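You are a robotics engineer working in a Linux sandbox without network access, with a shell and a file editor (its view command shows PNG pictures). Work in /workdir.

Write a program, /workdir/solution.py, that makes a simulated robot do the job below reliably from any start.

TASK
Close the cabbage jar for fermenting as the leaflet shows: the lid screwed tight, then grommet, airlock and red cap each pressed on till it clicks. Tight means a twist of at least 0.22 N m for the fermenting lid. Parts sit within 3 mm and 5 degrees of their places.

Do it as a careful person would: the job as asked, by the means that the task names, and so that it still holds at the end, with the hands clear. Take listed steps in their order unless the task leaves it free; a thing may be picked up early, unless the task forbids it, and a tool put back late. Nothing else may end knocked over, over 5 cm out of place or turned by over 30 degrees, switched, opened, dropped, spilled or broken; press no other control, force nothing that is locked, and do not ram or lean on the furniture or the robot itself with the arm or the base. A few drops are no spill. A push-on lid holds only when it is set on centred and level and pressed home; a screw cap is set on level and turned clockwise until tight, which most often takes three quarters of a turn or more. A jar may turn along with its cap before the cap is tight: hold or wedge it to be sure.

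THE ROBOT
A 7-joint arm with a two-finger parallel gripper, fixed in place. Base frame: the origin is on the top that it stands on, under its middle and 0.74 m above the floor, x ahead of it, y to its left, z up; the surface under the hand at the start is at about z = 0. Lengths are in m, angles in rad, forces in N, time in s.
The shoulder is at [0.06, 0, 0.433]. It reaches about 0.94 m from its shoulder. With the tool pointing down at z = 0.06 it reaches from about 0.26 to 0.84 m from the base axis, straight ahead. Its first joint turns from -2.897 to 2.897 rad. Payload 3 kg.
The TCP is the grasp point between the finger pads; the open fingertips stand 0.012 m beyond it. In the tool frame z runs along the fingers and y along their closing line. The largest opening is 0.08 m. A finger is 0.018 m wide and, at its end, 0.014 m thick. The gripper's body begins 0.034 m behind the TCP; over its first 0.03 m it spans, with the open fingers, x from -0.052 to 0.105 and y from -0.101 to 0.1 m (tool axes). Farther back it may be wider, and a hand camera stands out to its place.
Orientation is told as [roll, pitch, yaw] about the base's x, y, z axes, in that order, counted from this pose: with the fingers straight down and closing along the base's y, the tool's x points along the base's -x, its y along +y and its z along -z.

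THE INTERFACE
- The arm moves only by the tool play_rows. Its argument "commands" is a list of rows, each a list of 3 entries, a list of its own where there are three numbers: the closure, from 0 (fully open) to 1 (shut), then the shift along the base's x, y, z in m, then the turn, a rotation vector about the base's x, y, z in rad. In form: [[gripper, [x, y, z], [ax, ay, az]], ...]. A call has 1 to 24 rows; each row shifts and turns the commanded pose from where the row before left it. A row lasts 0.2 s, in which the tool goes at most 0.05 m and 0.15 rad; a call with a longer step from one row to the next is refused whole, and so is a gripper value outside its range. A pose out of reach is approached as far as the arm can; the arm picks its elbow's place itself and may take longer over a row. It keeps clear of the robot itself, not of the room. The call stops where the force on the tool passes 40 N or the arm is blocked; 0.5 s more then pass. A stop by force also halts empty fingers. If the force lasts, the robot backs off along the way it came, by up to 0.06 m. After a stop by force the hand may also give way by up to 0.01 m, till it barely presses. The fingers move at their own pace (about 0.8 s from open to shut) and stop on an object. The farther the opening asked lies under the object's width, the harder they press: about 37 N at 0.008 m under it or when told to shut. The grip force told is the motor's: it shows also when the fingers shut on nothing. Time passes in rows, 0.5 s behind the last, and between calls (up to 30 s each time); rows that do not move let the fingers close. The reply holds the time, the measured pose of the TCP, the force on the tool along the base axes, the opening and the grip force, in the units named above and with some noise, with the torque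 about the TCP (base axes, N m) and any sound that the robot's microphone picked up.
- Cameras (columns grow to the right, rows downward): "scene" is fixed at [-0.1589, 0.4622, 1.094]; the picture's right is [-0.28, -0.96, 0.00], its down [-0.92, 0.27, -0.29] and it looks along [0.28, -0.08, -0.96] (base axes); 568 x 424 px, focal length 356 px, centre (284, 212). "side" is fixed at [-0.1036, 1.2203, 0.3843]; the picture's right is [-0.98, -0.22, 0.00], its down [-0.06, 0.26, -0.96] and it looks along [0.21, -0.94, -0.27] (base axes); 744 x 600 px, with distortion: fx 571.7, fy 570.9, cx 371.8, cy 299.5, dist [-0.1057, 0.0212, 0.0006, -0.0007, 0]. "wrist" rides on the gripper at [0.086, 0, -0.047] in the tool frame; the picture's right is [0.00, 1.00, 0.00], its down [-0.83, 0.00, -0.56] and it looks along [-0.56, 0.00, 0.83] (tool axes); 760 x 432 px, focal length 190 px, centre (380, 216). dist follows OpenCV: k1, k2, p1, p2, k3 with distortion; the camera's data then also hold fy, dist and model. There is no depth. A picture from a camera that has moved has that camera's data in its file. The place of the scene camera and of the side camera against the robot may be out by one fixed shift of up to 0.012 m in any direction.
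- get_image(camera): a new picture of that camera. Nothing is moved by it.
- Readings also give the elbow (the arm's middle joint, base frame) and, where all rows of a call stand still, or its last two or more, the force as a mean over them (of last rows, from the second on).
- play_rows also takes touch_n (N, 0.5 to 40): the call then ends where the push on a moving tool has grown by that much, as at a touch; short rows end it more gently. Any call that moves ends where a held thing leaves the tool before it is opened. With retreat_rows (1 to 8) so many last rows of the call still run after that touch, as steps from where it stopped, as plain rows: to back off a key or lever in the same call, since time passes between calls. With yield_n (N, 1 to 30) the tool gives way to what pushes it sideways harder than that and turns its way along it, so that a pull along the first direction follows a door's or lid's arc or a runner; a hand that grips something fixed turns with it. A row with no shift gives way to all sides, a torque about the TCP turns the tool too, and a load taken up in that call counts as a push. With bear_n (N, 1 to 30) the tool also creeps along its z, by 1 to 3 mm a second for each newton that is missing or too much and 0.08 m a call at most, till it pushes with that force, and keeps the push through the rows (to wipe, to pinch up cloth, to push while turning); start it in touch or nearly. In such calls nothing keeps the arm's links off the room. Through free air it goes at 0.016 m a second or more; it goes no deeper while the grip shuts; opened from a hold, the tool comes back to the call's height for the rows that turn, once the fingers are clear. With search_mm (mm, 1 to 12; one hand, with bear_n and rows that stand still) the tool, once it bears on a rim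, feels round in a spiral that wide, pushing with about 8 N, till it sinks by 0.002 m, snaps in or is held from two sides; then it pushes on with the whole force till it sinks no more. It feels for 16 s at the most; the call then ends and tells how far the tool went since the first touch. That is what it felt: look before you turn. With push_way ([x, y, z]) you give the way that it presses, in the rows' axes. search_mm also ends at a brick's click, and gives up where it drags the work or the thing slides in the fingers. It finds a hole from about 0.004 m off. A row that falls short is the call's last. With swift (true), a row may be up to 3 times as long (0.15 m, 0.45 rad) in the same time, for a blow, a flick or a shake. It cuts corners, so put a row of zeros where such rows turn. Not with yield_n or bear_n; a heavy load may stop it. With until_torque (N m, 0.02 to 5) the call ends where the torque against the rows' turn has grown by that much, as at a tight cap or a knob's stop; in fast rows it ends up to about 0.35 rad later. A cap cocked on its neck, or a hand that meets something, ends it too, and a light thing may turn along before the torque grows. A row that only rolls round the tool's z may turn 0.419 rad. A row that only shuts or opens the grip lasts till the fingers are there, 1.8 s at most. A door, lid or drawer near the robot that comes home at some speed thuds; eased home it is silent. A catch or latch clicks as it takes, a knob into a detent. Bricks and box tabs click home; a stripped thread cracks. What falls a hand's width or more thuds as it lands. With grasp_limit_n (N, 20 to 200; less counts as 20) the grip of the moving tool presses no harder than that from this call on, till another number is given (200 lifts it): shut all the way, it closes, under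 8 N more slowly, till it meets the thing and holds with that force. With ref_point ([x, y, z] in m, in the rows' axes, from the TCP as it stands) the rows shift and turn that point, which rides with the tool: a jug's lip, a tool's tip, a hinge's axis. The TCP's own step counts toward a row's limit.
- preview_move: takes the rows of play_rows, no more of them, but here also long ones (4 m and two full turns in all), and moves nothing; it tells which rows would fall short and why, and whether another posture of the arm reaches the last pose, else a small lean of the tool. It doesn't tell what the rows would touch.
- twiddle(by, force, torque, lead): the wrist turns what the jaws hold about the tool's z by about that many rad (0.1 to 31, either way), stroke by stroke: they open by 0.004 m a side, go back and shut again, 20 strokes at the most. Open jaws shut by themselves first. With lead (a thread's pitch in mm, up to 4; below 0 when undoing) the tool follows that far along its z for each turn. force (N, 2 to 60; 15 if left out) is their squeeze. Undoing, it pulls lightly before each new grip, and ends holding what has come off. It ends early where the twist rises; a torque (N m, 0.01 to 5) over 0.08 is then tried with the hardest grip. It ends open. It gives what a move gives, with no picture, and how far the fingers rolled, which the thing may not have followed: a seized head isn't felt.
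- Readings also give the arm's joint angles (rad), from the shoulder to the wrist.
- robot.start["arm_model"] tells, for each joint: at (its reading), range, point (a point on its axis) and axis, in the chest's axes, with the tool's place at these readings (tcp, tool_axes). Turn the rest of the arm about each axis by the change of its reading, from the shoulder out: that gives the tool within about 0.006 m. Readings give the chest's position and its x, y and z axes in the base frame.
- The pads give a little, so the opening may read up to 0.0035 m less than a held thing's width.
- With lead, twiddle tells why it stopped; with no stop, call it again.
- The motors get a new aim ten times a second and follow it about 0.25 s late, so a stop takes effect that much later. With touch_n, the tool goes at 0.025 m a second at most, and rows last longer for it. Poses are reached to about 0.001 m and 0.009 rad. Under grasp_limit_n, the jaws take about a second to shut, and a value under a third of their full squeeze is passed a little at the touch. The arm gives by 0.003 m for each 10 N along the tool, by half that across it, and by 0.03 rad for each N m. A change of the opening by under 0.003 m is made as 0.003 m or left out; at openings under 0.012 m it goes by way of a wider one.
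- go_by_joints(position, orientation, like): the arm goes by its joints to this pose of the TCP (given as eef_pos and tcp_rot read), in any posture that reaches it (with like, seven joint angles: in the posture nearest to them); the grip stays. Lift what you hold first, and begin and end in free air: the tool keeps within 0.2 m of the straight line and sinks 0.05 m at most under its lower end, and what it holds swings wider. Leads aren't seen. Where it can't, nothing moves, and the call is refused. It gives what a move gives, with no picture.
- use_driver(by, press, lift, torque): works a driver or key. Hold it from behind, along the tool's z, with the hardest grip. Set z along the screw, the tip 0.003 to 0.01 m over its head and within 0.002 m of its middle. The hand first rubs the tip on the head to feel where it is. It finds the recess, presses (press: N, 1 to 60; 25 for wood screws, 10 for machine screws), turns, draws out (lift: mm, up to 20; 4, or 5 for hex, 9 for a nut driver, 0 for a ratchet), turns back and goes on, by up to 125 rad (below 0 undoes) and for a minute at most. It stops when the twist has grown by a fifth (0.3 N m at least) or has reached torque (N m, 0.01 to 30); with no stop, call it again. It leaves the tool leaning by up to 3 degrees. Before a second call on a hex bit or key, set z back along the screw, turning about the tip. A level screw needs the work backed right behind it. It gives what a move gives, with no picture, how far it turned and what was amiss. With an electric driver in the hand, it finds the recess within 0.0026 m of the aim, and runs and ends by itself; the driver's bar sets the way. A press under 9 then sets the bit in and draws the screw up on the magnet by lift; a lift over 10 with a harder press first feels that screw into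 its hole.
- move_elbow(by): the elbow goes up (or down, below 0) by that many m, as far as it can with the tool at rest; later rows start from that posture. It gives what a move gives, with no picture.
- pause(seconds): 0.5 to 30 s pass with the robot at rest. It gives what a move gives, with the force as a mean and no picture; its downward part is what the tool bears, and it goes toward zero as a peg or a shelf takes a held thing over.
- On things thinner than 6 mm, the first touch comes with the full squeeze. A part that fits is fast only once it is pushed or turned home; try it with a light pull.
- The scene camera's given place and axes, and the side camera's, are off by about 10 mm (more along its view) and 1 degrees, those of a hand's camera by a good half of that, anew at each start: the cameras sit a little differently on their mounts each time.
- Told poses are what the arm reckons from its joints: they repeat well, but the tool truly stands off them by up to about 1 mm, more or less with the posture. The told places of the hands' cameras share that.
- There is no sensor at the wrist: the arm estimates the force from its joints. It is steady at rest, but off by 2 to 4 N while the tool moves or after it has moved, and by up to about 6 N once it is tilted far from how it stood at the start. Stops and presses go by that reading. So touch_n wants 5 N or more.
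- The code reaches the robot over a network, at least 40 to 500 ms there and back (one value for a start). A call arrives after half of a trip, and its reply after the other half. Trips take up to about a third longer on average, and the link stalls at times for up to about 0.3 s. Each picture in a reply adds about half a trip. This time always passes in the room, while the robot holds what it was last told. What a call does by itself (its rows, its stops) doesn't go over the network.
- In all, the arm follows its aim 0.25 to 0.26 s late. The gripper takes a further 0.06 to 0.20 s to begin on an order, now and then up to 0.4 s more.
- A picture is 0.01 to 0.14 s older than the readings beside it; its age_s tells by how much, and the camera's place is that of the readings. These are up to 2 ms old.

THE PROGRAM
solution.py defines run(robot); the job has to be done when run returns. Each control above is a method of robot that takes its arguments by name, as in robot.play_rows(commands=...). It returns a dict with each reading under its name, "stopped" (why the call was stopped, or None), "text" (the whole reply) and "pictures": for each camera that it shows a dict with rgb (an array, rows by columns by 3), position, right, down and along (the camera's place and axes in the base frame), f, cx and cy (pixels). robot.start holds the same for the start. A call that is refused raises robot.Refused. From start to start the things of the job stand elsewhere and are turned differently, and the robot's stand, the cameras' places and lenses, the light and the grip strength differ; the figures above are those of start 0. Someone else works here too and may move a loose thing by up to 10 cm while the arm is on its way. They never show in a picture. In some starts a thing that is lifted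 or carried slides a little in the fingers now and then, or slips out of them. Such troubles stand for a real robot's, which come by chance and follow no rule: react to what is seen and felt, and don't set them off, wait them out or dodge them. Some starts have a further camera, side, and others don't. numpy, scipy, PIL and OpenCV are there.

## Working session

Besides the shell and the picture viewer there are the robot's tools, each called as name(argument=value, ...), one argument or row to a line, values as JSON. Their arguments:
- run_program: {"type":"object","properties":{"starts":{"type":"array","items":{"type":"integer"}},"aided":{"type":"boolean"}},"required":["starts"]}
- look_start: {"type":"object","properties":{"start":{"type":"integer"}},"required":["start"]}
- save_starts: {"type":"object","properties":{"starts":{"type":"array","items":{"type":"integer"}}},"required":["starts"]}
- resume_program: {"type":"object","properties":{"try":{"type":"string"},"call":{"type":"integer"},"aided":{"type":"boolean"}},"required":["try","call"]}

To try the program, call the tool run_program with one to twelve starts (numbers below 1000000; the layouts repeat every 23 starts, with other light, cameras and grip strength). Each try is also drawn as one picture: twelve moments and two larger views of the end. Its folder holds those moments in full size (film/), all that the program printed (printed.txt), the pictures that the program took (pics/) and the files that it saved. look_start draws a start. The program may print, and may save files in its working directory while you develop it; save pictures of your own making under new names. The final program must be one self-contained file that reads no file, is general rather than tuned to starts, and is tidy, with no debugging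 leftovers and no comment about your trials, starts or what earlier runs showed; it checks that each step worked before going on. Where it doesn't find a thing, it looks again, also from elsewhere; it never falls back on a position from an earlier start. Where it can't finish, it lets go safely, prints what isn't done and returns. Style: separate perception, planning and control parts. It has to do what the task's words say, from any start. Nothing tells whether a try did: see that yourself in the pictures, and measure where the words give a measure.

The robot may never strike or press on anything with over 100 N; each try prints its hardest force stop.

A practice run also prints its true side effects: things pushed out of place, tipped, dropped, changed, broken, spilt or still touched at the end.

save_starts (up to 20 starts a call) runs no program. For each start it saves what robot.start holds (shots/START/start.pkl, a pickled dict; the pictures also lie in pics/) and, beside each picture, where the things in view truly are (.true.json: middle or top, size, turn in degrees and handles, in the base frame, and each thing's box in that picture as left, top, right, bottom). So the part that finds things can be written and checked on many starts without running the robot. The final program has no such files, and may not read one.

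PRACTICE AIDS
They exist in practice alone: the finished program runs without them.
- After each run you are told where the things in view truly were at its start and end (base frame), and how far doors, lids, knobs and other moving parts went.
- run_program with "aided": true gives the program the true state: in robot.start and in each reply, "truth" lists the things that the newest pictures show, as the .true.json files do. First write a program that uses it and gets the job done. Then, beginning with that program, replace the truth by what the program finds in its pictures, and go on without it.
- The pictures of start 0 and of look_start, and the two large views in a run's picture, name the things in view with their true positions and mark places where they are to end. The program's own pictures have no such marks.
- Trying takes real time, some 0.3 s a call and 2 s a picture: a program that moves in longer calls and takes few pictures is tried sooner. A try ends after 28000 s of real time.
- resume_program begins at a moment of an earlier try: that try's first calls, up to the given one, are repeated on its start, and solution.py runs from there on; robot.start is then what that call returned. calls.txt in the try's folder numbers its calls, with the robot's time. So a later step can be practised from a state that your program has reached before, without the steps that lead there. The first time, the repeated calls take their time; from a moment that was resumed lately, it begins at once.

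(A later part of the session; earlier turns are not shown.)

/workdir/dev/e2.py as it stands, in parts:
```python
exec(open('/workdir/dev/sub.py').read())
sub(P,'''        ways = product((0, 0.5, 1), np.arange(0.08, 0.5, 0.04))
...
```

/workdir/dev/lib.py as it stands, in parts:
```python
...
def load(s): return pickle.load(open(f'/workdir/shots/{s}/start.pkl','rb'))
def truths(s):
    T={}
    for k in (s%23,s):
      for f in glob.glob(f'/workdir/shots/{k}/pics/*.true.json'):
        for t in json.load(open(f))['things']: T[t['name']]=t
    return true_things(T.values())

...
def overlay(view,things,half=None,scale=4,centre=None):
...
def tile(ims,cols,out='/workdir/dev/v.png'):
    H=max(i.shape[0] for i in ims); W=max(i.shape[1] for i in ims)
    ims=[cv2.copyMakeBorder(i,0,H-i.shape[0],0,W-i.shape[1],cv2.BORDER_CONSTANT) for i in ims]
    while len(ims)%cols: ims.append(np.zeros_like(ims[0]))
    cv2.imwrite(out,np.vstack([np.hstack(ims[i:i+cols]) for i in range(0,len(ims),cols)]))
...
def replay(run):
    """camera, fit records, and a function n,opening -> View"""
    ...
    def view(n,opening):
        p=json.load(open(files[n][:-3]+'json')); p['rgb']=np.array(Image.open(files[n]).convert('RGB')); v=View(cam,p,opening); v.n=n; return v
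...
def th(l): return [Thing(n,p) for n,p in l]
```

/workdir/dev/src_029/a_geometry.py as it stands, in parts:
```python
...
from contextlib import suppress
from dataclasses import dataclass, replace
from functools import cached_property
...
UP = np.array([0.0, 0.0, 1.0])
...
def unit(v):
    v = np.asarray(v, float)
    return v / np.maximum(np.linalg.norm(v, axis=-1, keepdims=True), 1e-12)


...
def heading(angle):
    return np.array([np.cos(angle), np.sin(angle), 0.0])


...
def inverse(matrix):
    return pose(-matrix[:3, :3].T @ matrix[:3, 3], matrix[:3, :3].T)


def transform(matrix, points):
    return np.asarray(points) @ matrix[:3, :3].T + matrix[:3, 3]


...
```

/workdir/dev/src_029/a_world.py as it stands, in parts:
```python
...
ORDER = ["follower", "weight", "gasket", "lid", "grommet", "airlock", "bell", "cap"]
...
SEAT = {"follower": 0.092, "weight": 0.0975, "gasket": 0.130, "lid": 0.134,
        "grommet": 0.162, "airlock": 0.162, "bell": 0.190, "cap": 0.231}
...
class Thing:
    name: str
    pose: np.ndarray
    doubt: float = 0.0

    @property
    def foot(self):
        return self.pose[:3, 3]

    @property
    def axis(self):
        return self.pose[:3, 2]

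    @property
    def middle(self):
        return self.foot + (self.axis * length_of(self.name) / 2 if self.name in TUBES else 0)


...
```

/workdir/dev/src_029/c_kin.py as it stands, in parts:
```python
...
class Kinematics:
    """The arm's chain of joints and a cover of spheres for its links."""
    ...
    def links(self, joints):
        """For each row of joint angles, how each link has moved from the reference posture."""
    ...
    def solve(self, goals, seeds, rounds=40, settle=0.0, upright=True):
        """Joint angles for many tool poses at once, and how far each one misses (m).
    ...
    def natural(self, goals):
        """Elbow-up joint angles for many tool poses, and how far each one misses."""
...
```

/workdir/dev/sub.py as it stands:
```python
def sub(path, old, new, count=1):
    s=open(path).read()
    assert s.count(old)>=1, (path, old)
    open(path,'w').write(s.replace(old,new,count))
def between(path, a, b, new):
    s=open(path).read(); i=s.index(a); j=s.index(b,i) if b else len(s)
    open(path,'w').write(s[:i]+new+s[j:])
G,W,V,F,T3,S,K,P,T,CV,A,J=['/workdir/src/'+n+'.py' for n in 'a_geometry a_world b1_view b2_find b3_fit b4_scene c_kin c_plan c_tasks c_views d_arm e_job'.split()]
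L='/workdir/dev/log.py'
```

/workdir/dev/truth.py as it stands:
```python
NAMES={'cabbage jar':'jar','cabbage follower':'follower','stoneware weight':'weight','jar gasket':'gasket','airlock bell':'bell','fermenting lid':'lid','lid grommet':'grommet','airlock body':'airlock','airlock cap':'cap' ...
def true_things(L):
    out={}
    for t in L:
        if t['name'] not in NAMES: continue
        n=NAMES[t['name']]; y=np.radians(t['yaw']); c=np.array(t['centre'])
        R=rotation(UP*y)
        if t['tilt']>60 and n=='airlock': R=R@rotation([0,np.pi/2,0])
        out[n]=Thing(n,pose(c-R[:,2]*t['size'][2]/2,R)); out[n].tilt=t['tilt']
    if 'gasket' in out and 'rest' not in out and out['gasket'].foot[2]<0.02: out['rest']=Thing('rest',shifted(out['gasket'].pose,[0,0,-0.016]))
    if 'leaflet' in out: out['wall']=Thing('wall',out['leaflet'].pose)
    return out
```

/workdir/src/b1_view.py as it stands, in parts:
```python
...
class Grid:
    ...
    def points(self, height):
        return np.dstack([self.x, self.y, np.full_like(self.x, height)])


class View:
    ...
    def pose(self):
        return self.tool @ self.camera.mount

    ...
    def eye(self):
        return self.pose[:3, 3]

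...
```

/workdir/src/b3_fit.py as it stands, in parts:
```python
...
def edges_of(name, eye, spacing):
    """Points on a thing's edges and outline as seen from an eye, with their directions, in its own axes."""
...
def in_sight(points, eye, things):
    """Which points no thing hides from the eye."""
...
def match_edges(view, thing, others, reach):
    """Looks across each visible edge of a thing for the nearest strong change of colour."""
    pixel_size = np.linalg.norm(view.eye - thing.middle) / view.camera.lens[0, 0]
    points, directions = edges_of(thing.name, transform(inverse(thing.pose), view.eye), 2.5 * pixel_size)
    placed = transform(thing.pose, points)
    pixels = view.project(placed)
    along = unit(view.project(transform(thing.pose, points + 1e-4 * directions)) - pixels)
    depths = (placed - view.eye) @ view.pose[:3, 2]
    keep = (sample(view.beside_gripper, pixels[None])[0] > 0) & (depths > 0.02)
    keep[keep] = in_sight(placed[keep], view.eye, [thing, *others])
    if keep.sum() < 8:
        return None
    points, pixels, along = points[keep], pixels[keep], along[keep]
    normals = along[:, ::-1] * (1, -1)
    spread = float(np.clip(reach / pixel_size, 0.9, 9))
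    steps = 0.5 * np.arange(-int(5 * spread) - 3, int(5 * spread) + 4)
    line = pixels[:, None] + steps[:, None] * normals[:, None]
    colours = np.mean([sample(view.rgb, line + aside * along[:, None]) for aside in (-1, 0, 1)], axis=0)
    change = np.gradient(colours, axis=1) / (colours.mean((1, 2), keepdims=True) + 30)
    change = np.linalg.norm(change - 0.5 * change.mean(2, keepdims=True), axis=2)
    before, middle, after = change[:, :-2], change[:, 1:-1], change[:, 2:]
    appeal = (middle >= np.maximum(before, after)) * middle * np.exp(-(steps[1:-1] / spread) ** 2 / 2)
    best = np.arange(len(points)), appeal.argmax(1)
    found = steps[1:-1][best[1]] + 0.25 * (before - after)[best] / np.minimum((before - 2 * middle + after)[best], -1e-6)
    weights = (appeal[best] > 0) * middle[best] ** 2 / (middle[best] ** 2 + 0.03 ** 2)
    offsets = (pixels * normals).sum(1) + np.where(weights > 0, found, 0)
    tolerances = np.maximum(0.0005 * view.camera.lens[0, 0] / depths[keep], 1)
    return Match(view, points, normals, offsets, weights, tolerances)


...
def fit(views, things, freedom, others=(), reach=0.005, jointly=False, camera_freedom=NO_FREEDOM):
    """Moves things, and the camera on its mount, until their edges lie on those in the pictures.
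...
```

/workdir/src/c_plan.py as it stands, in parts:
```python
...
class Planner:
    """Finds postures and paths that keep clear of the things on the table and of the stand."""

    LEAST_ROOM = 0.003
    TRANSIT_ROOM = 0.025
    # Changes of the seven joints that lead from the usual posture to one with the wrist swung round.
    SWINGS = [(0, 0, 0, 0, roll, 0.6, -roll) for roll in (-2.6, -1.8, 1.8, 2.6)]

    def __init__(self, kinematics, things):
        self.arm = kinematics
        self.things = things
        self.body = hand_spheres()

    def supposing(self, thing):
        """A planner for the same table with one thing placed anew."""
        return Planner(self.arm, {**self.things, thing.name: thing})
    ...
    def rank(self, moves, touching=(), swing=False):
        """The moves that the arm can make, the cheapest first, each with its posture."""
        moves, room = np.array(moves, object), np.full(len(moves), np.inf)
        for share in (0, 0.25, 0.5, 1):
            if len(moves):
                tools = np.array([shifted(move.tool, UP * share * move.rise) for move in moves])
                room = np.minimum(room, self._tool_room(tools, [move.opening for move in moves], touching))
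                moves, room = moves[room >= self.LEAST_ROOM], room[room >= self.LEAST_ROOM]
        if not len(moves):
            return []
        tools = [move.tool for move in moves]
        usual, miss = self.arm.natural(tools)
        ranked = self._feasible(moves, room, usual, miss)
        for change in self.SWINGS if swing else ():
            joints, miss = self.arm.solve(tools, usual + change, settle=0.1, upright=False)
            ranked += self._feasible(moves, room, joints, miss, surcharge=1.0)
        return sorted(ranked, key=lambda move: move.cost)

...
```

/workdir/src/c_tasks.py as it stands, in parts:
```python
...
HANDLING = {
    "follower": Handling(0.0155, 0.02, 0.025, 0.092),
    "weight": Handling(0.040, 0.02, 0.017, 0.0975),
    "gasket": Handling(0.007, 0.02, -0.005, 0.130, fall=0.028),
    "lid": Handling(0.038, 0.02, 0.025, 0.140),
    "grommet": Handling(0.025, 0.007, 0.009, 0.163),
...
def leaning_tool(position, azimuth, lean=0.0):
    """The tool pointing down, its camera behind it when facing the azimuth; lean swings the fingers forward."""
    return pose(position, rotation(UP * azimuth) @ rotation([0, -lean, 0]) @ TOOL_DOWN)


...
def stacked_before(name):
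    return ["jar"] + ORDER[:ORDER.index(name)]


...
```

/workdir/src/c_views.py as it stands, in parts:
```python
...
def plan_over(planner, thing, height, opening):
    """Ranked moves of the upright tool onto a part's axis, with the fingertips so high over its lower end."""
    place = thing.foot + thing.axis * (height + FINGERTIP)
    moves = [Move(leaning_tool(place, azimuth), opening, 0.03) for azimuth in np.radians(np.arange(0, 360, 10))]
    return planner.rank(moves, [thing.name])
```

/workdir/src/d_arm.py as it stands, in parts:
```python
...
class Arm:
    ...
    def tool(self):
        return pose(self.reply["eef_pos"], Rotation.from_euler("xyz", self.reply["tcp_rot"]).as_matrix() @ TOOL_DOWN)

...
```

```bash
cd /workdir; cat > /tmp/p18.py <<'EOF'
exec(open('/workdir/dev/lib.py').read())
np.set_printoptions(precision=2,suppress=True,linewidth=200)
S=load(18); k=Kinematics(S)
for r in (0.33,0.307,0.28,0.25,0.22):
  for z in (0.18,0.26):
    g=leaning_tool([0.06+r,0,z],0)
    j,m=k.natural([g]); print(r,z,'nat',j[0],m*1000)
    for ch in ((-0.4,0,0.6,0,0,0,0),(-0.8,0,1.0,0,0.5,0,0),(0,0,0,0,0.8,0,-0.8)):
        for up in (True,False):
            jj,m=k.solve([g],j+ch,settle=0.3 if up else 0.1,upright=up); print('     ',up,jj[0],m*1000,'elbow',transform(k.links(jj)[0,3],k.points[3]))
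EOF
python3 /tmp/p18.py
```

```text
0.33 0.18 nat [-0.    0.01 -0.    2.93  0.    0.19 -0.  ] [0.]
      True [-0.    0.01  0.    2.93 -0.    0.19 -0.  ] [0.] elbow [0.15 0.   0.75]
      False [-0.51  0.02  0.49  2.93 -0.04  0.19  0.03] [0.] elbow [ 0.15 -0.    0.75]
      True [-0.    0.01  0.    2.93 -0.    0.19 -0.  ] [0.] elbow [0.15 0.   0.75]
      False [-0.95  0.02  0.92  2.93 -0.1   0.2   0.07] [0.] elbow [ 0.15 -0.01  0.75]
      True [ 0.    0.01 -0.    2.93  0.    0.19 -0.  ] [0.] elbow [0.15 0.   0.75]
      False [ 0.15  0.01 -0.14  2.93  0.01  0.19 -0.01] [0.] elbow [0.15 0.   0.75]
0.33 0.26 nat [-0.   -0.32 -0.    2.94 -0.    0.52 -0.  ] [0.]
      True [-0.   -0.32  0.    2.94  0.    0.52 -0.  ] [0.] elbow [0.04 0.   0.76]
      False [-0.34 -0.34  0.41  2.93  0.26  0.54 -0.18] [0.] elbow [0.04 0.04 0.76]
      True [-0.01 -0.32  0.01  2.94  0.    0.52 -0.  ] [0.] elbow [0.04 0.   0.76]
      False [-0.7  -0.43  0.84  2.91  0.58  0.61 -0.4 ] [0.] elbow [0.04 0.1  0.74]
      True [-0.   -0.32  0.    2.94  0.    0.52 -0.  ] [0.] elbow [0.04 0.   0.76]
      False [-0.3  -0.33  0.36  2.93  0.23  0.53 -0.16] [0.] elbow [0.04 0.04 0.76]
0.307 0.18 nat [-0.   -0.03 -0.    3.    0.    0.17 -0.  ] [0.]
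      True [-0.   -0.03  0.    3.    0.    0.17 -0.  ] [0.] elbow [0.13 0.   0.75]
      False [-0.47 -0.04  0.51  3.    0.1   0.17 -0.07] [0.] elbow [0.13 0.01 0.75]
      True [-0.   -0.03  0.    3.    0.    0.17 -0.  ] [0.] elbow [0.13 0.   0.75]
      False [-0.92 -0.05  0.99  3.    0.24  0.18 -0.17] [0.] elbow [0.13 0.02 0.75]
      True [-0.   -0.03 -0.    3.    0.    0.17 -0.  ] [0.] elbow [0.13 0.   0.75]
      False [-0.   -0.03  0.    3.    0.    0.17 -0.  ] [0.] elbow [0.13 0.   0.75]
0.307 0.26 nat [ 0.05 -0.4  -0.07  3.01 -0.05  0.53  0.03] [0.47]
      True [-0.16 -0.4   0.21  3.01  0.16  0.54 -0.11] [0.01] elbow [0.01 0.03 0.76]
      False [-0.25 -0.41  0.32  3.    0.24  0.54 -0.16] [0.] elbow [0.01 0.04 0.75]
      True [-0.16 -0.4   0.21  3.01  0.16  0.54 -0.11] [0.01] elbow [0.01 0.03 0.76]
      False [-0.6  -0.49  0.76  2.98  0.6   0.62 -0.4 ] [0.] elbow [0.01 0.1  0.74]
      True [-0.16 -0.4   0.21  3.01  0.16  0.54 -0.11] [0.01] elbow [0.01 0.03 0.76]
      False [-0.28 -0.42  0.37  3.    0.28  0.55 -0.19] [0.] elbow [0.01 0.04 0.75]
0.28 0.18 nat [ 0.01 -0.04 -0.01  3.01 -0.    0.22  0.  ] [19.98]
      True [ 0.   -0.04 -0.    3.01 -0.    0.22 -0.  ] [19.98] elbow [0.13 0.   0.75]
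      False [-1.18 -0.28  1.5   3.    1.05  0.32 -0.71] [0.] elbow [0.11 0.11 0.74]
      True [-0.03 -0.04  0.03  3.01  0.01  0.22 -0.01] [19.98] elbow [0.13 0.   0.75]
      False [-1.19 -0.31  1.53  2.99  1.1   0.35 -0.74] [0.] elbow [0.1  0.12 0.74]
      True [ 2.    0.22 -1.69  3.01  0.97  0.27 -0.65] [2.64] elbow [0.11 0.09 0.74]
      False [ 1.97  0.27 -1.64  3.    1.04  0.32 -0.7 ] [0.] elbow [0.11 0.11 0.74]
0.28 0.26 nat [ 0.8  -0.77 -1.08  3.01 -0.96  0.85  0.64] [3.43]
      True [ 0.85 -0.87 -1.14  3.01 -1.05  0.93  0.69] [0.] elbow [-0.03 -0.21  0.66]
      False [ 0.88 -0.93 -1.19  3.   -1.1   0.99  0.73] [0.] elbow [-0.03 -0.23  0.65]
      True [ 0.85 -0.87 -1.14  3.01 -1.05  0.93  0.69] [0.] elbow [-0.03 -0.21  0.66]
      False [ 0.88 -0.93 -1.19  3.   -1.09  0.98  0.72] [0.] elbow [-0.03 -0.23  0.65]
      True [ 0.85 -0.87 -1.14  3.01 -1.05  0.93  0.69] [0.] elbow [-0.03 -0.21  0.66]
      False [ 0.88 -0.93 -1.19  3.   -1.1   0.99  0.72] [0.] elbow [-0.03 -0.23  0.65]
0.25 0.18 nat [ 0.01 -0.04 -0.01  3.01 -0.    0.28  0.  ] [43.18]
      True [ 0.   -0.04 -0.    3.01  0.    0.28 -0.  ] [43.18] elbow [0.13 0.   0.75]
      False [-1.09 -0.99  1.67  3.01  1.57  0.99 -0.92] [7.14] elbow [0.01 0.28 0.6 ]
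      True [-1.09 -0.98  1.67  3.01  1.57  0.98 -0.92] [7.15] elbow [0.01 0.28 0.6 ]
      False [-1.09 -0.99  1.67  3.01  1.57  0.99 -0.92] [7.14] elbow [0.01 0.28 0.6 ]
      True [ 0.58  0.07 -0.2   3.01  1.48 -0.01 -1.1 ] [25.98] elbow [0.16 0.04 0.74]
      False [ 1.15  0.1  -0.77  3.01  1.44  0.05 -1.05] [25.07] elbow [0.15 0.06 0.74]
0.25 0.26 nat [ 0.84 -0.84 -1.11  3.01 -0.96  0.95  0.65] [25.54]
      True [ 1.03 -1.7  -1.43  3.01 -1.43  1.73  0.89] [10.27] elbow [-0.03 -0.31  0.4 ]
      False [ 1.03 -1.7  -1.43  3.01 -1.43  1.73  0.89] [10.27] elbow [-0.03 -0.31  0.4 ]
      True [ 1.03 -1.7  -1.43  3.01 -1.43  1.73  0.89] [10.27] elbow [-0.03 -0.31  0.4 ]
      False [ 1.03 -1.7  -1.43  3.01 -1.43  1.73  0.89] [10.27] elbow [-0.03 -0.31  0.4 ]
      True [ 1.03 -1.7  -1.43  3.01 -1.43  1.73  0.89] [10.27] elbow [-0.03 -0.31  0.4 ]
      False [ 1.03 -1.7  -1.43  3.01 -1.43  1.73  0.89] [10.27] elbow [-0.03 -0.31  0.4 ]
0.22 0.18 nat [ 0.01 -0.04 -0.01  3.01 -0.    0.34  0.  ] [66.09]
      True [ 0.   -0.04 -0.    3.01 -0.    0.34 -0.  ] [66.09] elbow [0.13 0.   0.75]
      False [-1.1  -1.03  1.71  3.01  1.57  1.06 -0.91] [31.17] elbow [0.01 0.28 0.59]
      True [-1.1  -1.02  1.71  3.01  1.57  1.04 -0.92] [31.17] elbow [0.01 0.28 0.59]
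      False [-1.1  -1.03  1.71  3.01  1.57  1.06 -0.91] [31.17] elbow [0.01 0.28 0.58]
      True [-0.13  0.07  0.56  3.01  1.86 -0.08 -1.43] [24.19] elbow [0.16 0.03 0.74]
      False [-1.08  0.3   1.35  2.86  2.19 -0.36 -1.96] [0.] elbow [ 0.18 -0.06  0.73]
0.22 0.26 nat [ 0.78 -0.8  -1.01  3.01 -0.82  1.    0.57] [50.67]
      True [ 1.03 -1.7  -1.4   3.01 -1.35  1.78  0.91] [32.14] elbow [-0.03 -0.31  0.41]
      False [ 1.03 -1.7  -1.4   3.01 -1.35  1.78  0.91] [32.14] elbow [-0.03 -0.31  0.41]
      True [ 1.03 -1.7  -1.4   3.01 -1.35  1.78  0.91] [32.14] elbow [-0.03 -0.31  0.41]
      False [ 1.03 -1.7  -1.4   3.01 -1.35  1.78  0.91] [32.14] elbow [-0.03 -0.31  0.41]
      True [ 1.03 -1.7  -1.4   3.01 -1.35  1.78  0.91] [32.14] elbow [-0.03 -0.31  0.41]
      False [ 1.03 -1.7  -1.4   3.01 -1.35  1.78  0.91] [32.14] elbow [-0.03 -0.31  0.41]
```

```bash
cd /workdir; cat > /tmp/e4.py <<'EOF'
exec(open('/workdir/dev/sub.py').read())
sub(P,'''    # Changes of the seven joints that lead from the usual posture to one with the wrist swung round.
    SWINGS = [(0, 0, 0, 0, roll, 0.6, -roll) for roll in (-2.6, -1.8, 1.8, 2.6)]
''','''    # Changes of the seven joints that lead from the usual posture to one with the wrist swung round,
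    # and to one with the elbow swung out, which reaches nearer to the shoulder.
    WRIST_SWINGS = [(0, 0, 0, 0, roll, 0.6, -roll) for roll in (-2.6, -1.8, 1.8, 2.6)]
    ELBOW_SWINGS = [(-1.1 * side, -0.5, 1.4 * side, -0.1, 1.1 * side, 0.4, -0.75 * side) for side in (-1, 1)]
''')
sub(P,'''        for change in self.SWINGS if swing else ():
''','''        too_near = not ranked and usual[:, 3].max() > self.arm.high[3] - 0.06
        for change in self.WRIST_SWINGS * swing + self.ELBOW_SWINGS * bool(too_near):
''')
EOF
python3 /tmp/e4.py
cat > /tmp/p18.py <<'EOF'
exec(open('/workdir/dev/lib.py').read())
np.set_printoptions(precision=2,suppress=True,linewidth=200)
S=load(18); W=truths(18); k=Kinematics(S)
for n in ORDER: W.pop(n,None)
for r in (0.307,0.295,0.28,0.27):
    j=np.array([0.06,0,0])+r*heading(-0.3); W['jar']=Thing('jar',pose(j))
    for name,h,op in(('lid',0.025,0.058),('grommet',0.0178,0.012),('airlock',0.078,0.022),('cap',0.012,0)):
        T=dict(W); T.update({n:Thing(n,pose([*j[:2],SEAT[n]])) for n in stacked_before(name)[1:]+[name]})
        p=Planner(k,T); m=plan_over(p,T[name],h,op)
        print(r,name,len(m),m and (round(m[0].cost,2),m[0].entry_joints))
EOF
python3 /tmp/p18.py
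```

```text
0.307 lid 60 (np.float64(2.36), array([ 0.85, -0.43, -1.44,  2.93, -1.04,  0.5 ,  0.92]))
0.307 grommet 64 (np.float64(2.23), array([ 0.79, -0.69, -1.4 ,  2.92, -1.16,  0.76, -2.85]))
0.307 airlock 65 (np.float64(2.04), array([ 0.71, -1.03, -1.22,  2.9 , -1.1 ,  1.13,  0.99]))
0.307 cap 65 (np.float64(3.37), array([ 0.71, -1.04, -1.21,  2.9 , -1.09,  1.14,  1.51]))
0.295 lid 61 (np.float64(2.66), array([ 0.79, -0.47, -1.41,  2.96, -1.09,  0.52,  0.95]))
0.295 grommet 60 (np.float64(2.56), array([ 0.74, -0.72, -1.38,  2.95, -1.18,  0.77, -2.67]))
0.295 airlock 34 (np.float64(2.37), array([ 0.66, -1.03, -1.18,  2.94, -1.08,  1.12,  0.8 ]))
0.295 cap 34 (np.float64(3.69), array([ 0.66, -1.06, -1.18,  2.94, -1.09,  1.14,  1.5 ]))
0.28 lid 0 []
0.28 grommet 0 []
0.28 airlock 6 (np.float64(2.89), array([ 0.61, -1.09, -1.16,  2.98, -1.09,  1.16, -3.04]))
0.28 cap 26 (np.float64(4.2), array([ 0.61, -1.11, -1.16,  2.98, -1.1 ,  1.18, -3.04]))
0.27 lid 0 []
0.27 grommet 0 []
0.27 airlock 0 []
0.27 cap 0 []
```

```bash
cd /workdir; cat > /tmp/e5.py <<'EOF'
exec(open('/workdir/dev/sub.py').read())
sub(W,'''    doubt: float = 0.0

''','''    doubt: float = 0.0
    squash: np.ndarray = field(default_factory=lambda: np.eye(3))  # how a grip deforms it, in its own axes

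''')
sub(G,'import dataclass, replace','import dataclass, field, replace')
sub(T3,'''    points, directions = edges_of(thing.name, transform(inverse(thing.pose), view.eye), 2.5 * pixel_size)
    placed = transform(thing.pose, points)
''','''    eye = np.linalg.solve(thing.squash, transform(inverse(thing.pose), view.eye))
    points, directions = edges_of(thing.name, eye, 2.5 * pixel_size)
    unsquashed = transform(thing.pose, points)
    points, directions = points @ thing.squash, directions @ thing.squash
    placed = transform(thing.pose, points)
''')
sub(T3,'in_sight(placed[keep], view.eye, [thing, *others])','in_sight(unsquashed[keep], view.eye, [thing, *others])')
EOF
python3 /tmp/e5.py; grep -h "fit grommet" runs/04[68]*/printed.txt | awk '$NF<0.03' | cut -c1-150 | head -70
```

```text
  pic 59 fit grommet 1 conf 0.89 moved [ 3.7 -5.9  0. ] err [ 4.6 -9.9 -0.1] tilt 0/0 w 0.0173
  pic 60 fit grommet 1 conf 0.40 moved [ 1.2 -0.2  4.4] err [11.2 -2.3  4.6] tilt 1/1 w 0.0173
  pic 60 fit grommet 7 conf 0.51 moved [3.1 0.2 2.1] err [13.1 -1.9  2.3] tilt 13/1 w 0.0173
  pic 61 fit grommet 1 conf 0.58 moved [-0.3 -0.4  2.5] err [11.7 -7.1  1.5] tilt 1/13 w 0.0173
  pic 62 fit grommet 1 conf 0.53 moved [ 0.5 -0.2 -0.2] err [12.4 -7.1  2. ] tilt 1/13 w 0.0173
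  pic 69 fit grommet 1 conf 0.48 moved [-2.1  0.8 -1.3] err [-0.6  0.8 -2.7] tilt 22/39 w 0.0245
  pic 70 fit grommet 1 conf 0.33 moved [-0.1 -0.8 -0.1] err [-0.8 -0.7 -3.2] tilt 1/17 w 0.0245
  pic 70 fit grommet 7 conf 0.52 moved [ 2.5 -1.1  1.6] err [ 1.7 -1.  -1.5] tilt 15/17 w 0.0245
  pic 71 fit grommet 1 conf 0.55 moved [-1.5 -0.  -1.4] err [ 0.3 -1.  -1.3] tilt 3/4 w 0.0238
  pic 72 fit grommet 1 conf 0.62 moved [-0.1 -0.2  0.6] err [-0.1 -0.7 -1.2] tilt 0/3 w 0.0238
  pic 53 fit grommet 1 conf 0.33 moved [0.5 0.3 0. ] err [ 0.9 -0.8 -0.1] tilt 0/1 w 0.0184
  pic 53 fit grommet 7 conf 0.33 moved [0.5 0.3 0. ] err [ 0.9 -0.8 -0.1] tilt 0/1 w 0.0184
  pic 54 fit grommet 1 conf 0.29 moved [-0.   0.3  1. ] err [ 0.1 -0.   0.9] tilt 1/1 w 0.0184
  pic 54 fit grommet 7 conf 0.29 moved [-0.   0.3  1. ] err [ 0.1 -0.   0.9] tilt 1/1 w 0.0184
  pic 55 fit grommet 1 conf 0.45 moved [-0.5  0.9 -1.3] err [-0.1  0.8 -0.6] tilt 1/1 w 0.0238
  pic 55 fit grommet 7 conf 0.45 moved [-0.5  0.9 -1.3] err [-0.1  0.8 -0.6] tilt 1/1 w 0.0238
  pic 48 fit grommet 1 conf 0.61 moved [0.7 1.7 0. ] err [ 0.9 -0.3 -0.2] tilt 0/1 w 0.0181
  pic 49 fit grommet 1 conf 0.61 moved [-0.3  0.   0.8] err [-0.7  1.6  0.8] tilt 0/1 w 0.0181
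  pic 50 fit grommet 1 conf 0.71 moved [ 0.9 -0.8 -0.1] err [0.6 0.9 0.7] tilt 1/1 w 0.0226
  pic 46 fit grommet 1 conf 0.53 moved [ 0.5 -0.8  0. ] err [ 0.5 -0.6 -0.1] tilt 0/0 w 0.0187
  pic 47 fit grommet 1 conf 0.45 moved [-0.3 -0.  -0.4] err [-0.5 -0.9  0. ] tilt 1/0 w 0.0187
  pic 47 fit grommet 8 conf 0.56 moved [ 0.7  0.  -0.2] err [ 0.5 -0.8  0.2] tilt 1/0 w 0.0187
  pic 48 fit grommet 1 conf 0.61 moved [0.9 0.4 0.7] err [ 0.9 -0.1  0.3] tilt 1/0 w 0.0227
  pic 74 fit grommet 1 conf 0.30 moved [1.2 1.5 0. ] err [ 0.  -1.2 -1.1] tilt 0/15 w 0.0188
  pic 74 fit grommet 8 conf 0.41 moved [2.6 1.5 0.9] err [ 1.4 -1.2 -0.2] tilt 23/15 w 0.0188
  pic 75 fit grommet 1 conf 0.26 moved [-0.4 -0.3  3.7] err [-1.8 -1.9  3.9] tilt 1/27 w 0.0188
  pic 75 fit grommet 8 conf 0.26 moved [-0.4 -0.3  3.7] err [-1.8 -1.9  3.9] tilt 1/27 w 0.0188
  pic 76 fit grommet 1 conf 0.30 moved [-0.4 -0.8 -4.3] err [-1.7 -2.7 -0.6] tilt 1/27 w 0.0232
  pic 76 fit grommet 8 conf 0.30 moved [-0.4 -0.8 -4.3] err [-1.7 -2.7 -0.6] tilt 1/27 w 0.0232
  pic 56 fit grommet 1 conf 0.63 moved [-0.3 -1.8  0. ] err [ 0.6 -1.3 -0.1] tilt 0/0 w 0.0191
  pic 57 fit grommet 1 conf 0.62 moved [ 1.1 -0.4 -1. ] err [-1.6  0.5 -0.9] tilt 1/0 w 0.0191
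  pic 58 fit grommet 1 conf 0.71 moved [1.1 0.4 1.1] err [-0.5  1.   0.1] tilt 1/0 w 0.0226
  pic 48 fit grommet 1 conf 0.53 moved [-0.7  0.8  0. ] err [-0.1  1.2 -0.1] tilt 0/0 w 0.0194
  pic 42 fit grommet 1 conf 0.52 moved [-0.5  0.7  0. ] err [-0.5  0.7 -1.1] tilt 0/4 w 0.0187
  pic 43 fit grommet 1 conf 0.67 moved [-0.4 -0.   0.8] err [-1.9  0.4 -0.4] tilt 4/4 w 0.0187
  pic 44 fit grommet 1 conf 0.53 moved [-0.6 -0.4  0.7] err [-2.5 -0.6 -0. ] tilt 3/0 w 0.0187
  pic 45 fit grommet 1 conf 0.62 moved [ 1.3 -0.4 -0.8] err [-1.3 -1.4 -0.3] tilt 5/4 w 0.0228
  pic 52 fit grommet 1 conf 0.52 moved [0.1 2.3 0. ] err [ 3.   2.  -0.1] tilt 0/0 w 0.0170
  pic 53 fit grommet 1 conf 0.63 moved [2.  2.5 1.9] err [1.6 6.4 1.9] tilt 7/0 w 0.0170
  pic 54 fit grommet 1 conf 0.62 moved [-0.7  0.7  0.2] err [0.3 6.5 1.1] tilt 0/7 w 0.0170
  pic 55 fit grommet 1 conf 0.57 moved [ 0.5  0.1 -0.5] err [1.2 6.2 1.2] tilt 0/7 w 0.0237
```

```bash
cd /workdir; cat > /tmp/sq.py <<'EOF'
exec(open('/workdir/dev/lib.py').read())
np.set_printoptions(precision=1,suppress=True,linewidth=200)
def squashed(t,tool,sy,sx):
    c=t.pose[:3,:3].T@tool[:3,1]; c[2]=0; c=unit(c); a=np.cross(UP,c)
    return replace(t,squash=np.eye(3)+(sy-1)*np.outer(c,c)+(sx-1)*np.outer(a,a))
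ims=[]
for run in sorted(glob.glob('/workdir/runs/04[68]*')):
    run=run.split('/')[-1]
    try: cam,rec,view=replay(run)
    except Exception: continue
    seen=set()
    for r in rec:
        n,op=r['views'][0]
        if r['things'][0][0]!='grommet' or op>0.026 or n in seen or 'grommet' not in r['truth'] or r['truth']['grommet']['tilt']>1.5: continue
        seen.add(n); v=view(n,op); c=np.array(r['truth']['grommet']['centre']); t=Thing('grommet',pose(c-UP*0.009))
        res=[]
        for sy in (1,0.92,0.84,0.76,0.68):
            for sx in (1,1.08,1.16):
                (f,),(cf,)=fit([v],[squashed(t,v.tool,sy,sx)],np.diag([.002,.002,.001,0,0,0])[:3],th(r['others']),0.002)
                res.append((cf,sy,sx,f))
        res.sort(key=lambda e:-e[0])
        print(run,n,op,[(round(e[0],2),e[1],e[2]) for e in res[:3]],v.tool[:3,:3].T@(res[0][3].middle-c)*1000,flush=True)
        ims.append(overlay(v,[res[0][3]],45,4))
tile(ims[:16],4)
EOF
python3 /tmp/sq.py | sed 's/np.float64//g'
```

```text
046_start11 59 0.0173 [((0.76), 1, 1.16), ((0.67), 1, 1.08), ((0.64), 0.76, 1.16)] [0.8 2.4 0.1]
046_start11 60 0.0173 [((0.66), 0.68, 1.16), ((0.63), 0.76, 1), ((0.63), 0.68, 1)] [ 3.2  1.6 -2.4]
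046_start12 53 0.0184 [((0.49), 0.68, 1), ((0.48), 0.76, 1), ((0.47), 0.68, 1.08)] [ 1.7  0.  -0.6]
046_start12 54 0.0184 [((0.54), 0.76, 1), ((0.54), 0.76, 1.08), ((0.52), 0.76, 1.16)] [0.2 1.1 0.1]
046_start12 55 0.0238 [((0.45), 1, 1), ((0.43), 1, 1.08), ((0.42), 0.92, 1)] [0.9 0.9 0.1]
046_start13 48 0.0181 [((0.71), 0.76, 1), ((0.71), 0.84, 1), ((0.67), 0.84, 1.08)] [ 1.6 -0.3 -1.3]
046_start13 49 0.0181 [((0.72), 0.76, 1), ((0.72), 0.84, 1.08), ((0.72), 0.76, 1.08)] [ 0.2  0.3 -1.2]
046_start13 50 0.0226 [((0.74), 1, 1), ((0.68), 0.92, 1), ((0.67), 1, 1.08)] [-0.9  0.2 -0.7]
048_start14 46 0.0187 [((0.67), 0.76, 1), ((0.66), 0.84, 1.08), ((0.65), 0.76, 1.08)] [ 1.6  0.6 -1.2]
048_start14 47 0.0187 [((0.78), 0.84, 1), ((0.74), 0.84, 1.08), ((0.73), 0.76, 1)] [ 1.3  0.9 -0.7]
048_start14 48 0.0227 [((0.7), 1, 1), ((0.68), 1, 1.08), ((0.66), 0.92, 1)] [ 1.6  0.1 -0.6]
048_start17 56 0.0191 [((0.79), 0.84, 1), ((0.76), 0.84, 1.08), ((0.76), 0.76, 1)] [ 0.3 -0.5 -0.2]
048_start17 57 0.0191 [((0.78), 0.84, 1), ((0.75), 0.84, 1.08), ((0.71), 0.76, 1)] [ 0.8 -0.6  0.2]
048_start17 58 0.0226 [((0.74), 1, 1.08), ((0.73), 1, 1), ((0.69), 0.92, 1)] [-1.  -0.8  1.1]
048_start19 48 0.0194 [((0.65), 0.76, 1.08), ((0.65), 0.76, 1), ((0.65), 0.84, 1.08)] [-1.4 -0.2  0.4]
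048_start20 44 0.0187 [((0.67), 0.84, 1), ((0.67), 0.76, 1), ((0.64), 0.76, 1.08)] [-0.7  0.5 -0.1]
048_start22 52 0.017 [((0.72), 0.68, 1.16), ((0.72), 0.68, 1.08), ((0.62), 0.76, 1.16)] [ 2.4 -0.2 -1.4]
048_start22 53 0.017 [((0.72), 0.68, 1.08), ((0.66), 0.68, 1.16), ((0.63), 0.76, 1.16)] [ 3.5 -0.7 -1.5]
```

View /workdir/dev/v.png

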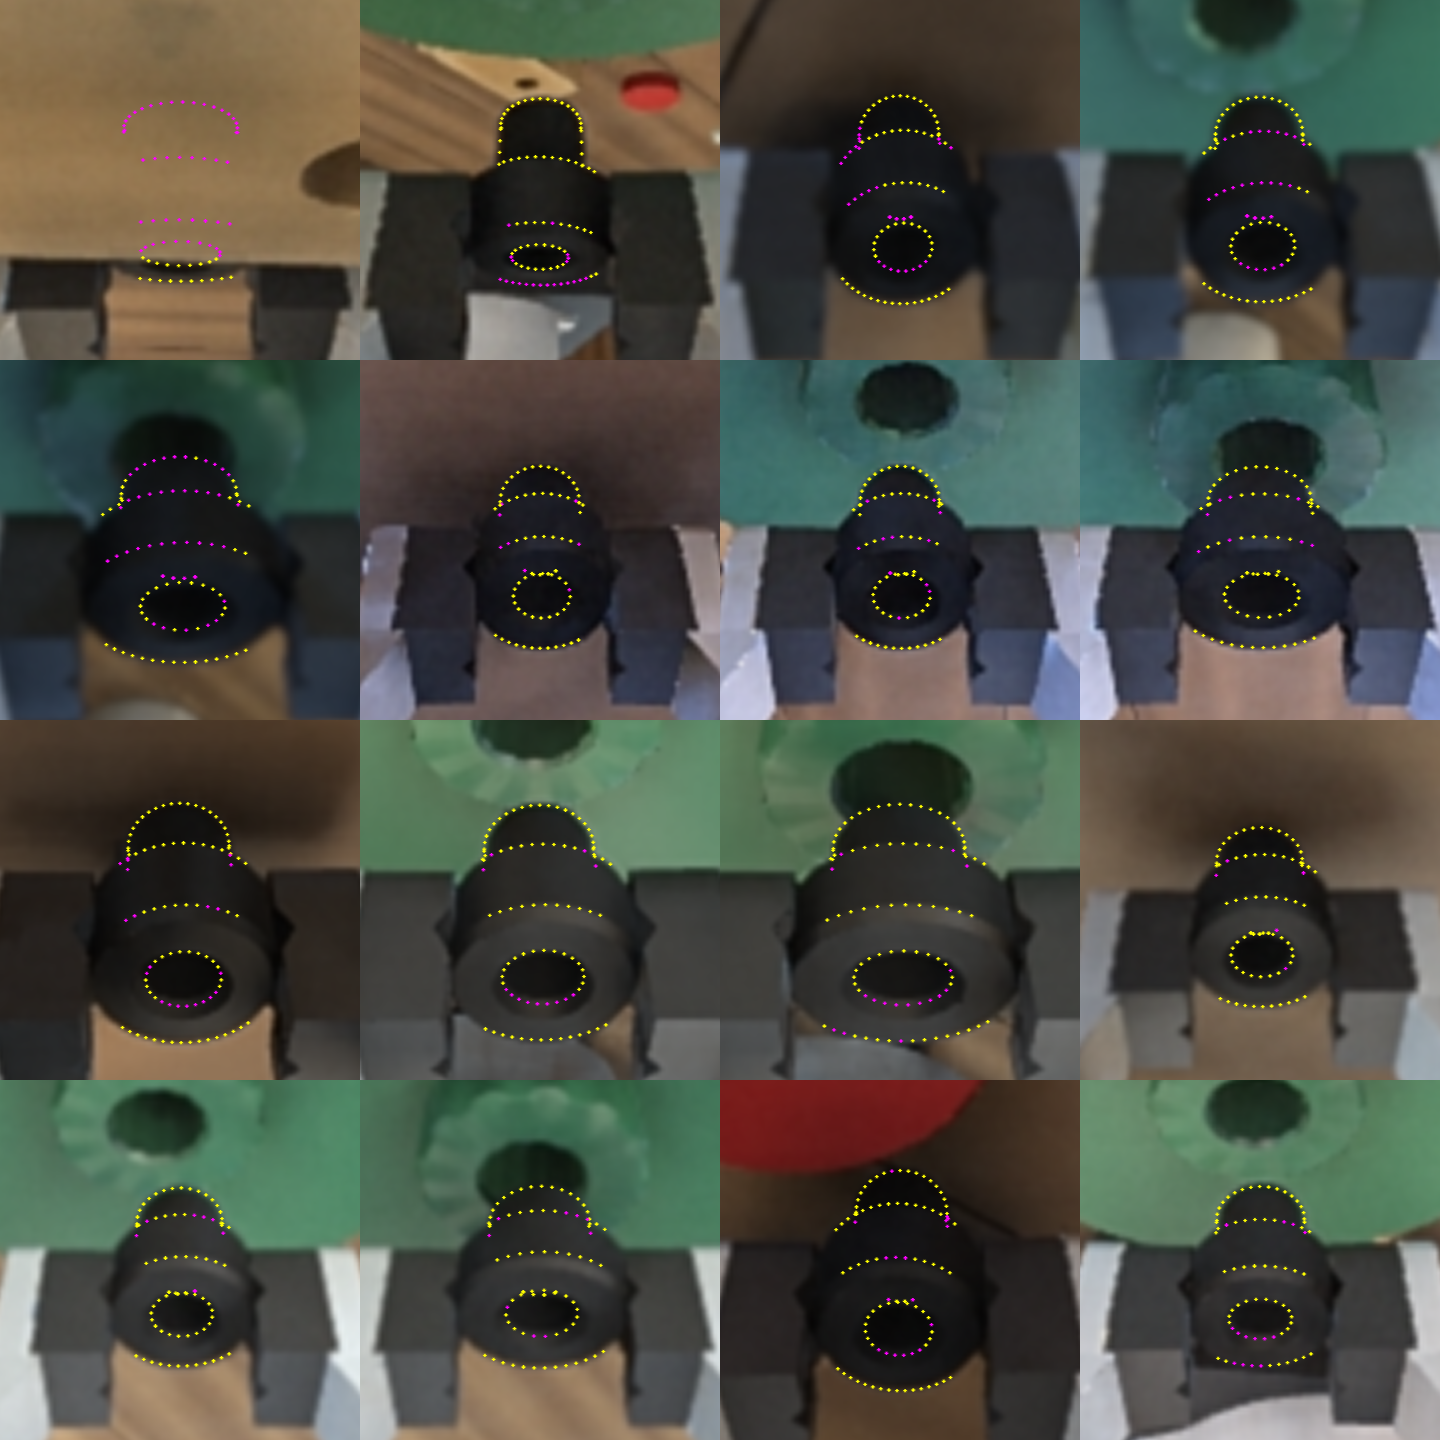

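```bash
cd /workdir; cat > /tmp/sq2.py <<'EOF'
exec(open('/workdir/dev/lib.py').read())
np.set_printoptions(precision=1,suppress=True,linewidth=200)
def squashed(t,tool,sy):
    c=t.pose[:3,:3].T@tool[:3,1]; c[2]=0; c=unit(c)
    return replace(t,squash=np.eye(3)+(sy-1)*np.outer(c,c))
for run in sorted(glob.glob('/workdir/runs/04[68]*')):
    run=run.split('/')[-1]
    try: cam,rec,view=replay(run)
    except Exception: continue
    seen=set(); o=[]; off=[]
    for r in rec:
        n,op=r['views'][0]; name=r['things'][0][0]
        if r['jointly'] or n in seen or name not in HANDLING or len(r['views'])>1 or op>HANDLING[name].width+0.002: continue
        seen.add(n); v=view(n,op); t=Thing(name,r['out'][0])
        loc=inverse(v.tool)@t.pose; a=loc[:3,2]; p=loc[:3,3]; q=p-a*(p@a)
        if len(r['freedom'])<=3 and name!='gasket':
            u=r['truth'].get(name); ty=(inverse(v.tool)@[*u['centre'],1])[1]*1000 if u else np.nan
            off.append('%s %.1f(true %.1f, moved %.1f)'%(name[:4],q[1]*1000,ty,(t.middle-Thing(name,r['things'][0][1]).middle)@v.tool[:3,1]*1000))
        if name in('cap','airlock','bell'):
            res=[(fit([v],[squashed(t,v.tool,sy)],np.diag([.0005,.0005,.001,0,0,0])[:3],th(r['others']),0.002)[1][0],sy) for sy in (1.03,1,0.97,0.94,0.91)]
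            o.append('%s %.3f:%.2f'%(name[:3],op/HANDLING[name].width,max(res)[1]))
    print(run,' | '.join(off)); print('     ',' '.join(o),flush=True)
EOF
python3 /tmp/sq2.py
```

```text
046_start11 foll -0.9(true -0.5, moved -0.4) | weig -0.8(true -0.2, moved -0.7) | weig -0.9(true -0.3, moved 0.2) | lid -0.9(true 0.2, moved -0.5) | grom 1.6(true -3.0, moved 2.1) | airl -1.0(true -0.4, moved -0.0) | bell -0.9(true -0.5, moved -0.6) | cap -0.9(true -1.0, moved 0.7)
      air 0.989:1.00 air 0.989:1.00 air 0.989:1.00 bel 0.943:0.97 bel 0.943:1.00 bel 0.943:0.97 cap 0.976:1.00 cap 0.976:0.97 cap 0.976:0.97
046_start12 foll 0.7(true 1.5, moved -0.7) | weig 0.7(true 1.7, moved -0.3) | weig 0.8(true 1.0, moved -0.6) | lid 0.7(true 0.2, moved 0.4) | grom -0.6(true 0.6, moved -0.4) | airl 0.5(true 0.4, moved -0.0) | airl 0.9(true -0.1, moved 0.2) | bell 0.9(true 0.3, moved 0.9) | cap 0.8(true 0.8, moved -0.5)
      air 0.978:1.03 air 0.978:1.00 air 0.967:1.00 air 0.967:1.03 air 0.967:1.00 bel 0.943:1.03 bel 0.943:1.00 bel 0.943:0.97 cap 0.986:1.00 cap 0.976:1.00 cap 0.976:1.00
046_start13 foll 0.4(true 1.3, moved -0.2) | weig 0.4(true -0.2, moved -0.0) | lid 0.2(true 0.0, moved 0.2) | lid 0.2(true -0.0, moved 0.4) | grom 1.3(true 0.5, moved 0.7) | airl 0.2(true 0.8, moved -0.2) | bell 0.5(true 0.5, moved -0.9) | cap 0.2(true 0.4, moved 0.0)
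      air 0.986:1.00 air 0.986:1.00 air 0.986:1.00 bel 0.976:1.03 bel 0.948:1.03 bel 0.948:1.03 bel 0.948:0.97 cap 0.976:0.97 cap 0.976:1.00 cap 0.976:1.00 cap 0.976:1.00
048_start14 foll -0.7(true 0.1, moved 0.0) | weig -0.6(true -1.0, moved -0.0) | lid -0.7(true -0.4, moved -0.0) | grom -0.7(true -1.2, moved 0.5) | airl -0.9(true -1.0, moved 0.0) | airl -0.6(true 0.1, moved -0.2) | bell -0.3(true -0.9, moved 0.3) | cap -0.7(true -0.8, moved 0.6)
      air 0.983:1.03 air 0.983:1.00 air 0.964:1.03 air 0.964:1.03 air 0.964:1.03 bel 0.943:1.00 bel 0.943:1.00 bel 0.943:0.97 cap 0.976:1.00 cap 0.976:1.00 cap 0.976:0.97
048_start15 foll -0.6(true 0.4, moved -1.0) | weig -0.2(true 0.1, moved 0.1) | weig -0.7(true -0.2, moved 0.0) | lid -0.7(true 0.2, moved -1.5) | grom -0.4(true -0.9, moved -1.7)
      
048_start16 foll -0.5(true -0.4, moved -1.4) | foll -0.3(true 0.6, moved -0.9) | weig -0.4(true -0.6, moved 0.3)
      
048_start17 foll -0.5(true -0.8, moved 0.2) | foll -0.6(true -0.3, moved -0.5) | weig -0.7(true 0.2, moved -0.3) | weig -0.6(true -0.5, moved -0.5) | lid -0.8(true -0.7, moved -0.2) | grom -1.6(true -0.3, moved -1.6) | airl -0.8(true -0.6, moved -0.5) | bell -0.7(true -0.9, moved -0.2) | cap -0.7(true -1.0, moved -0.1)
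      air 0.983:1.00 air 0.983:1.00 air 0.983:1.00 bel 0.948:1.03 bel 0.948:1.03 bel 0.948:1.03 cap 0.974:1.00 cap 0.974:1.00 cap 0.974:1.00
048_start18 foll 0.9(true 1.5, moved 0.2) | weig 0.8(true 2.0, moved -0.4) | lid 0.8(true 0.8, moved -0.3)
      
048_start19 foll 0.7(true -0.2, moved 0.2) | foll 0.6(true -0.5, moved 1.0) | weig 0.5(true 0.4, moved 0.2) | lid 0.5(true -0.6, moved 0.9) | grom 1.7(true 0.8, moved 1.1)
      
048_start20 foll -0.3(true -0.5, moved 0.3) | weig -0.5(true -0.1, moved 0.1) | lid -0.8(true -1.1, moved 0.0) | grom -1.4(true -1.2, moved -0.2) | airl 2.8(true -0.2, moved 2.3) | airl -0.4(true 0.1, moved -0.6) | bell -0.5(true -1.0, moved 0.7) | cap -0.3(true -1.5, moved 0.5)
      air 0.986:1.03 air 0.986:1.00 air 0.961:1.03 air 0.953:1.00 air 0.953:1.00 bel 0.971:1.03 bel 0.971:1.03 bel 0.971:1.03 cap 0.983:0.97 cap 0.983:0.97 cap 0.983:1.03
048_start22 foll 0.7(true 0.7, moved -0.5) | weig 0.8(true -0.9, moved -0.0) | lid 0.6(true 1.3, moved -0.2) | grom -1.7(true 0.7, moved -2.3) | airl 0.8(true 0.1, moved 0.4) | bell 0.5(true 1.2, moved -0.7) | cap 0.7(true -0.6, moved 0.6)
      air 0.978:1.03 air 0.978:1.00 air 0.978:1.00 bel 0.962:0.97 bel 0.962:1.00 bel 0.962:1.00 cap 0.976:0.97 cap 0.976:1.03 cap 0.976:1.03
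```

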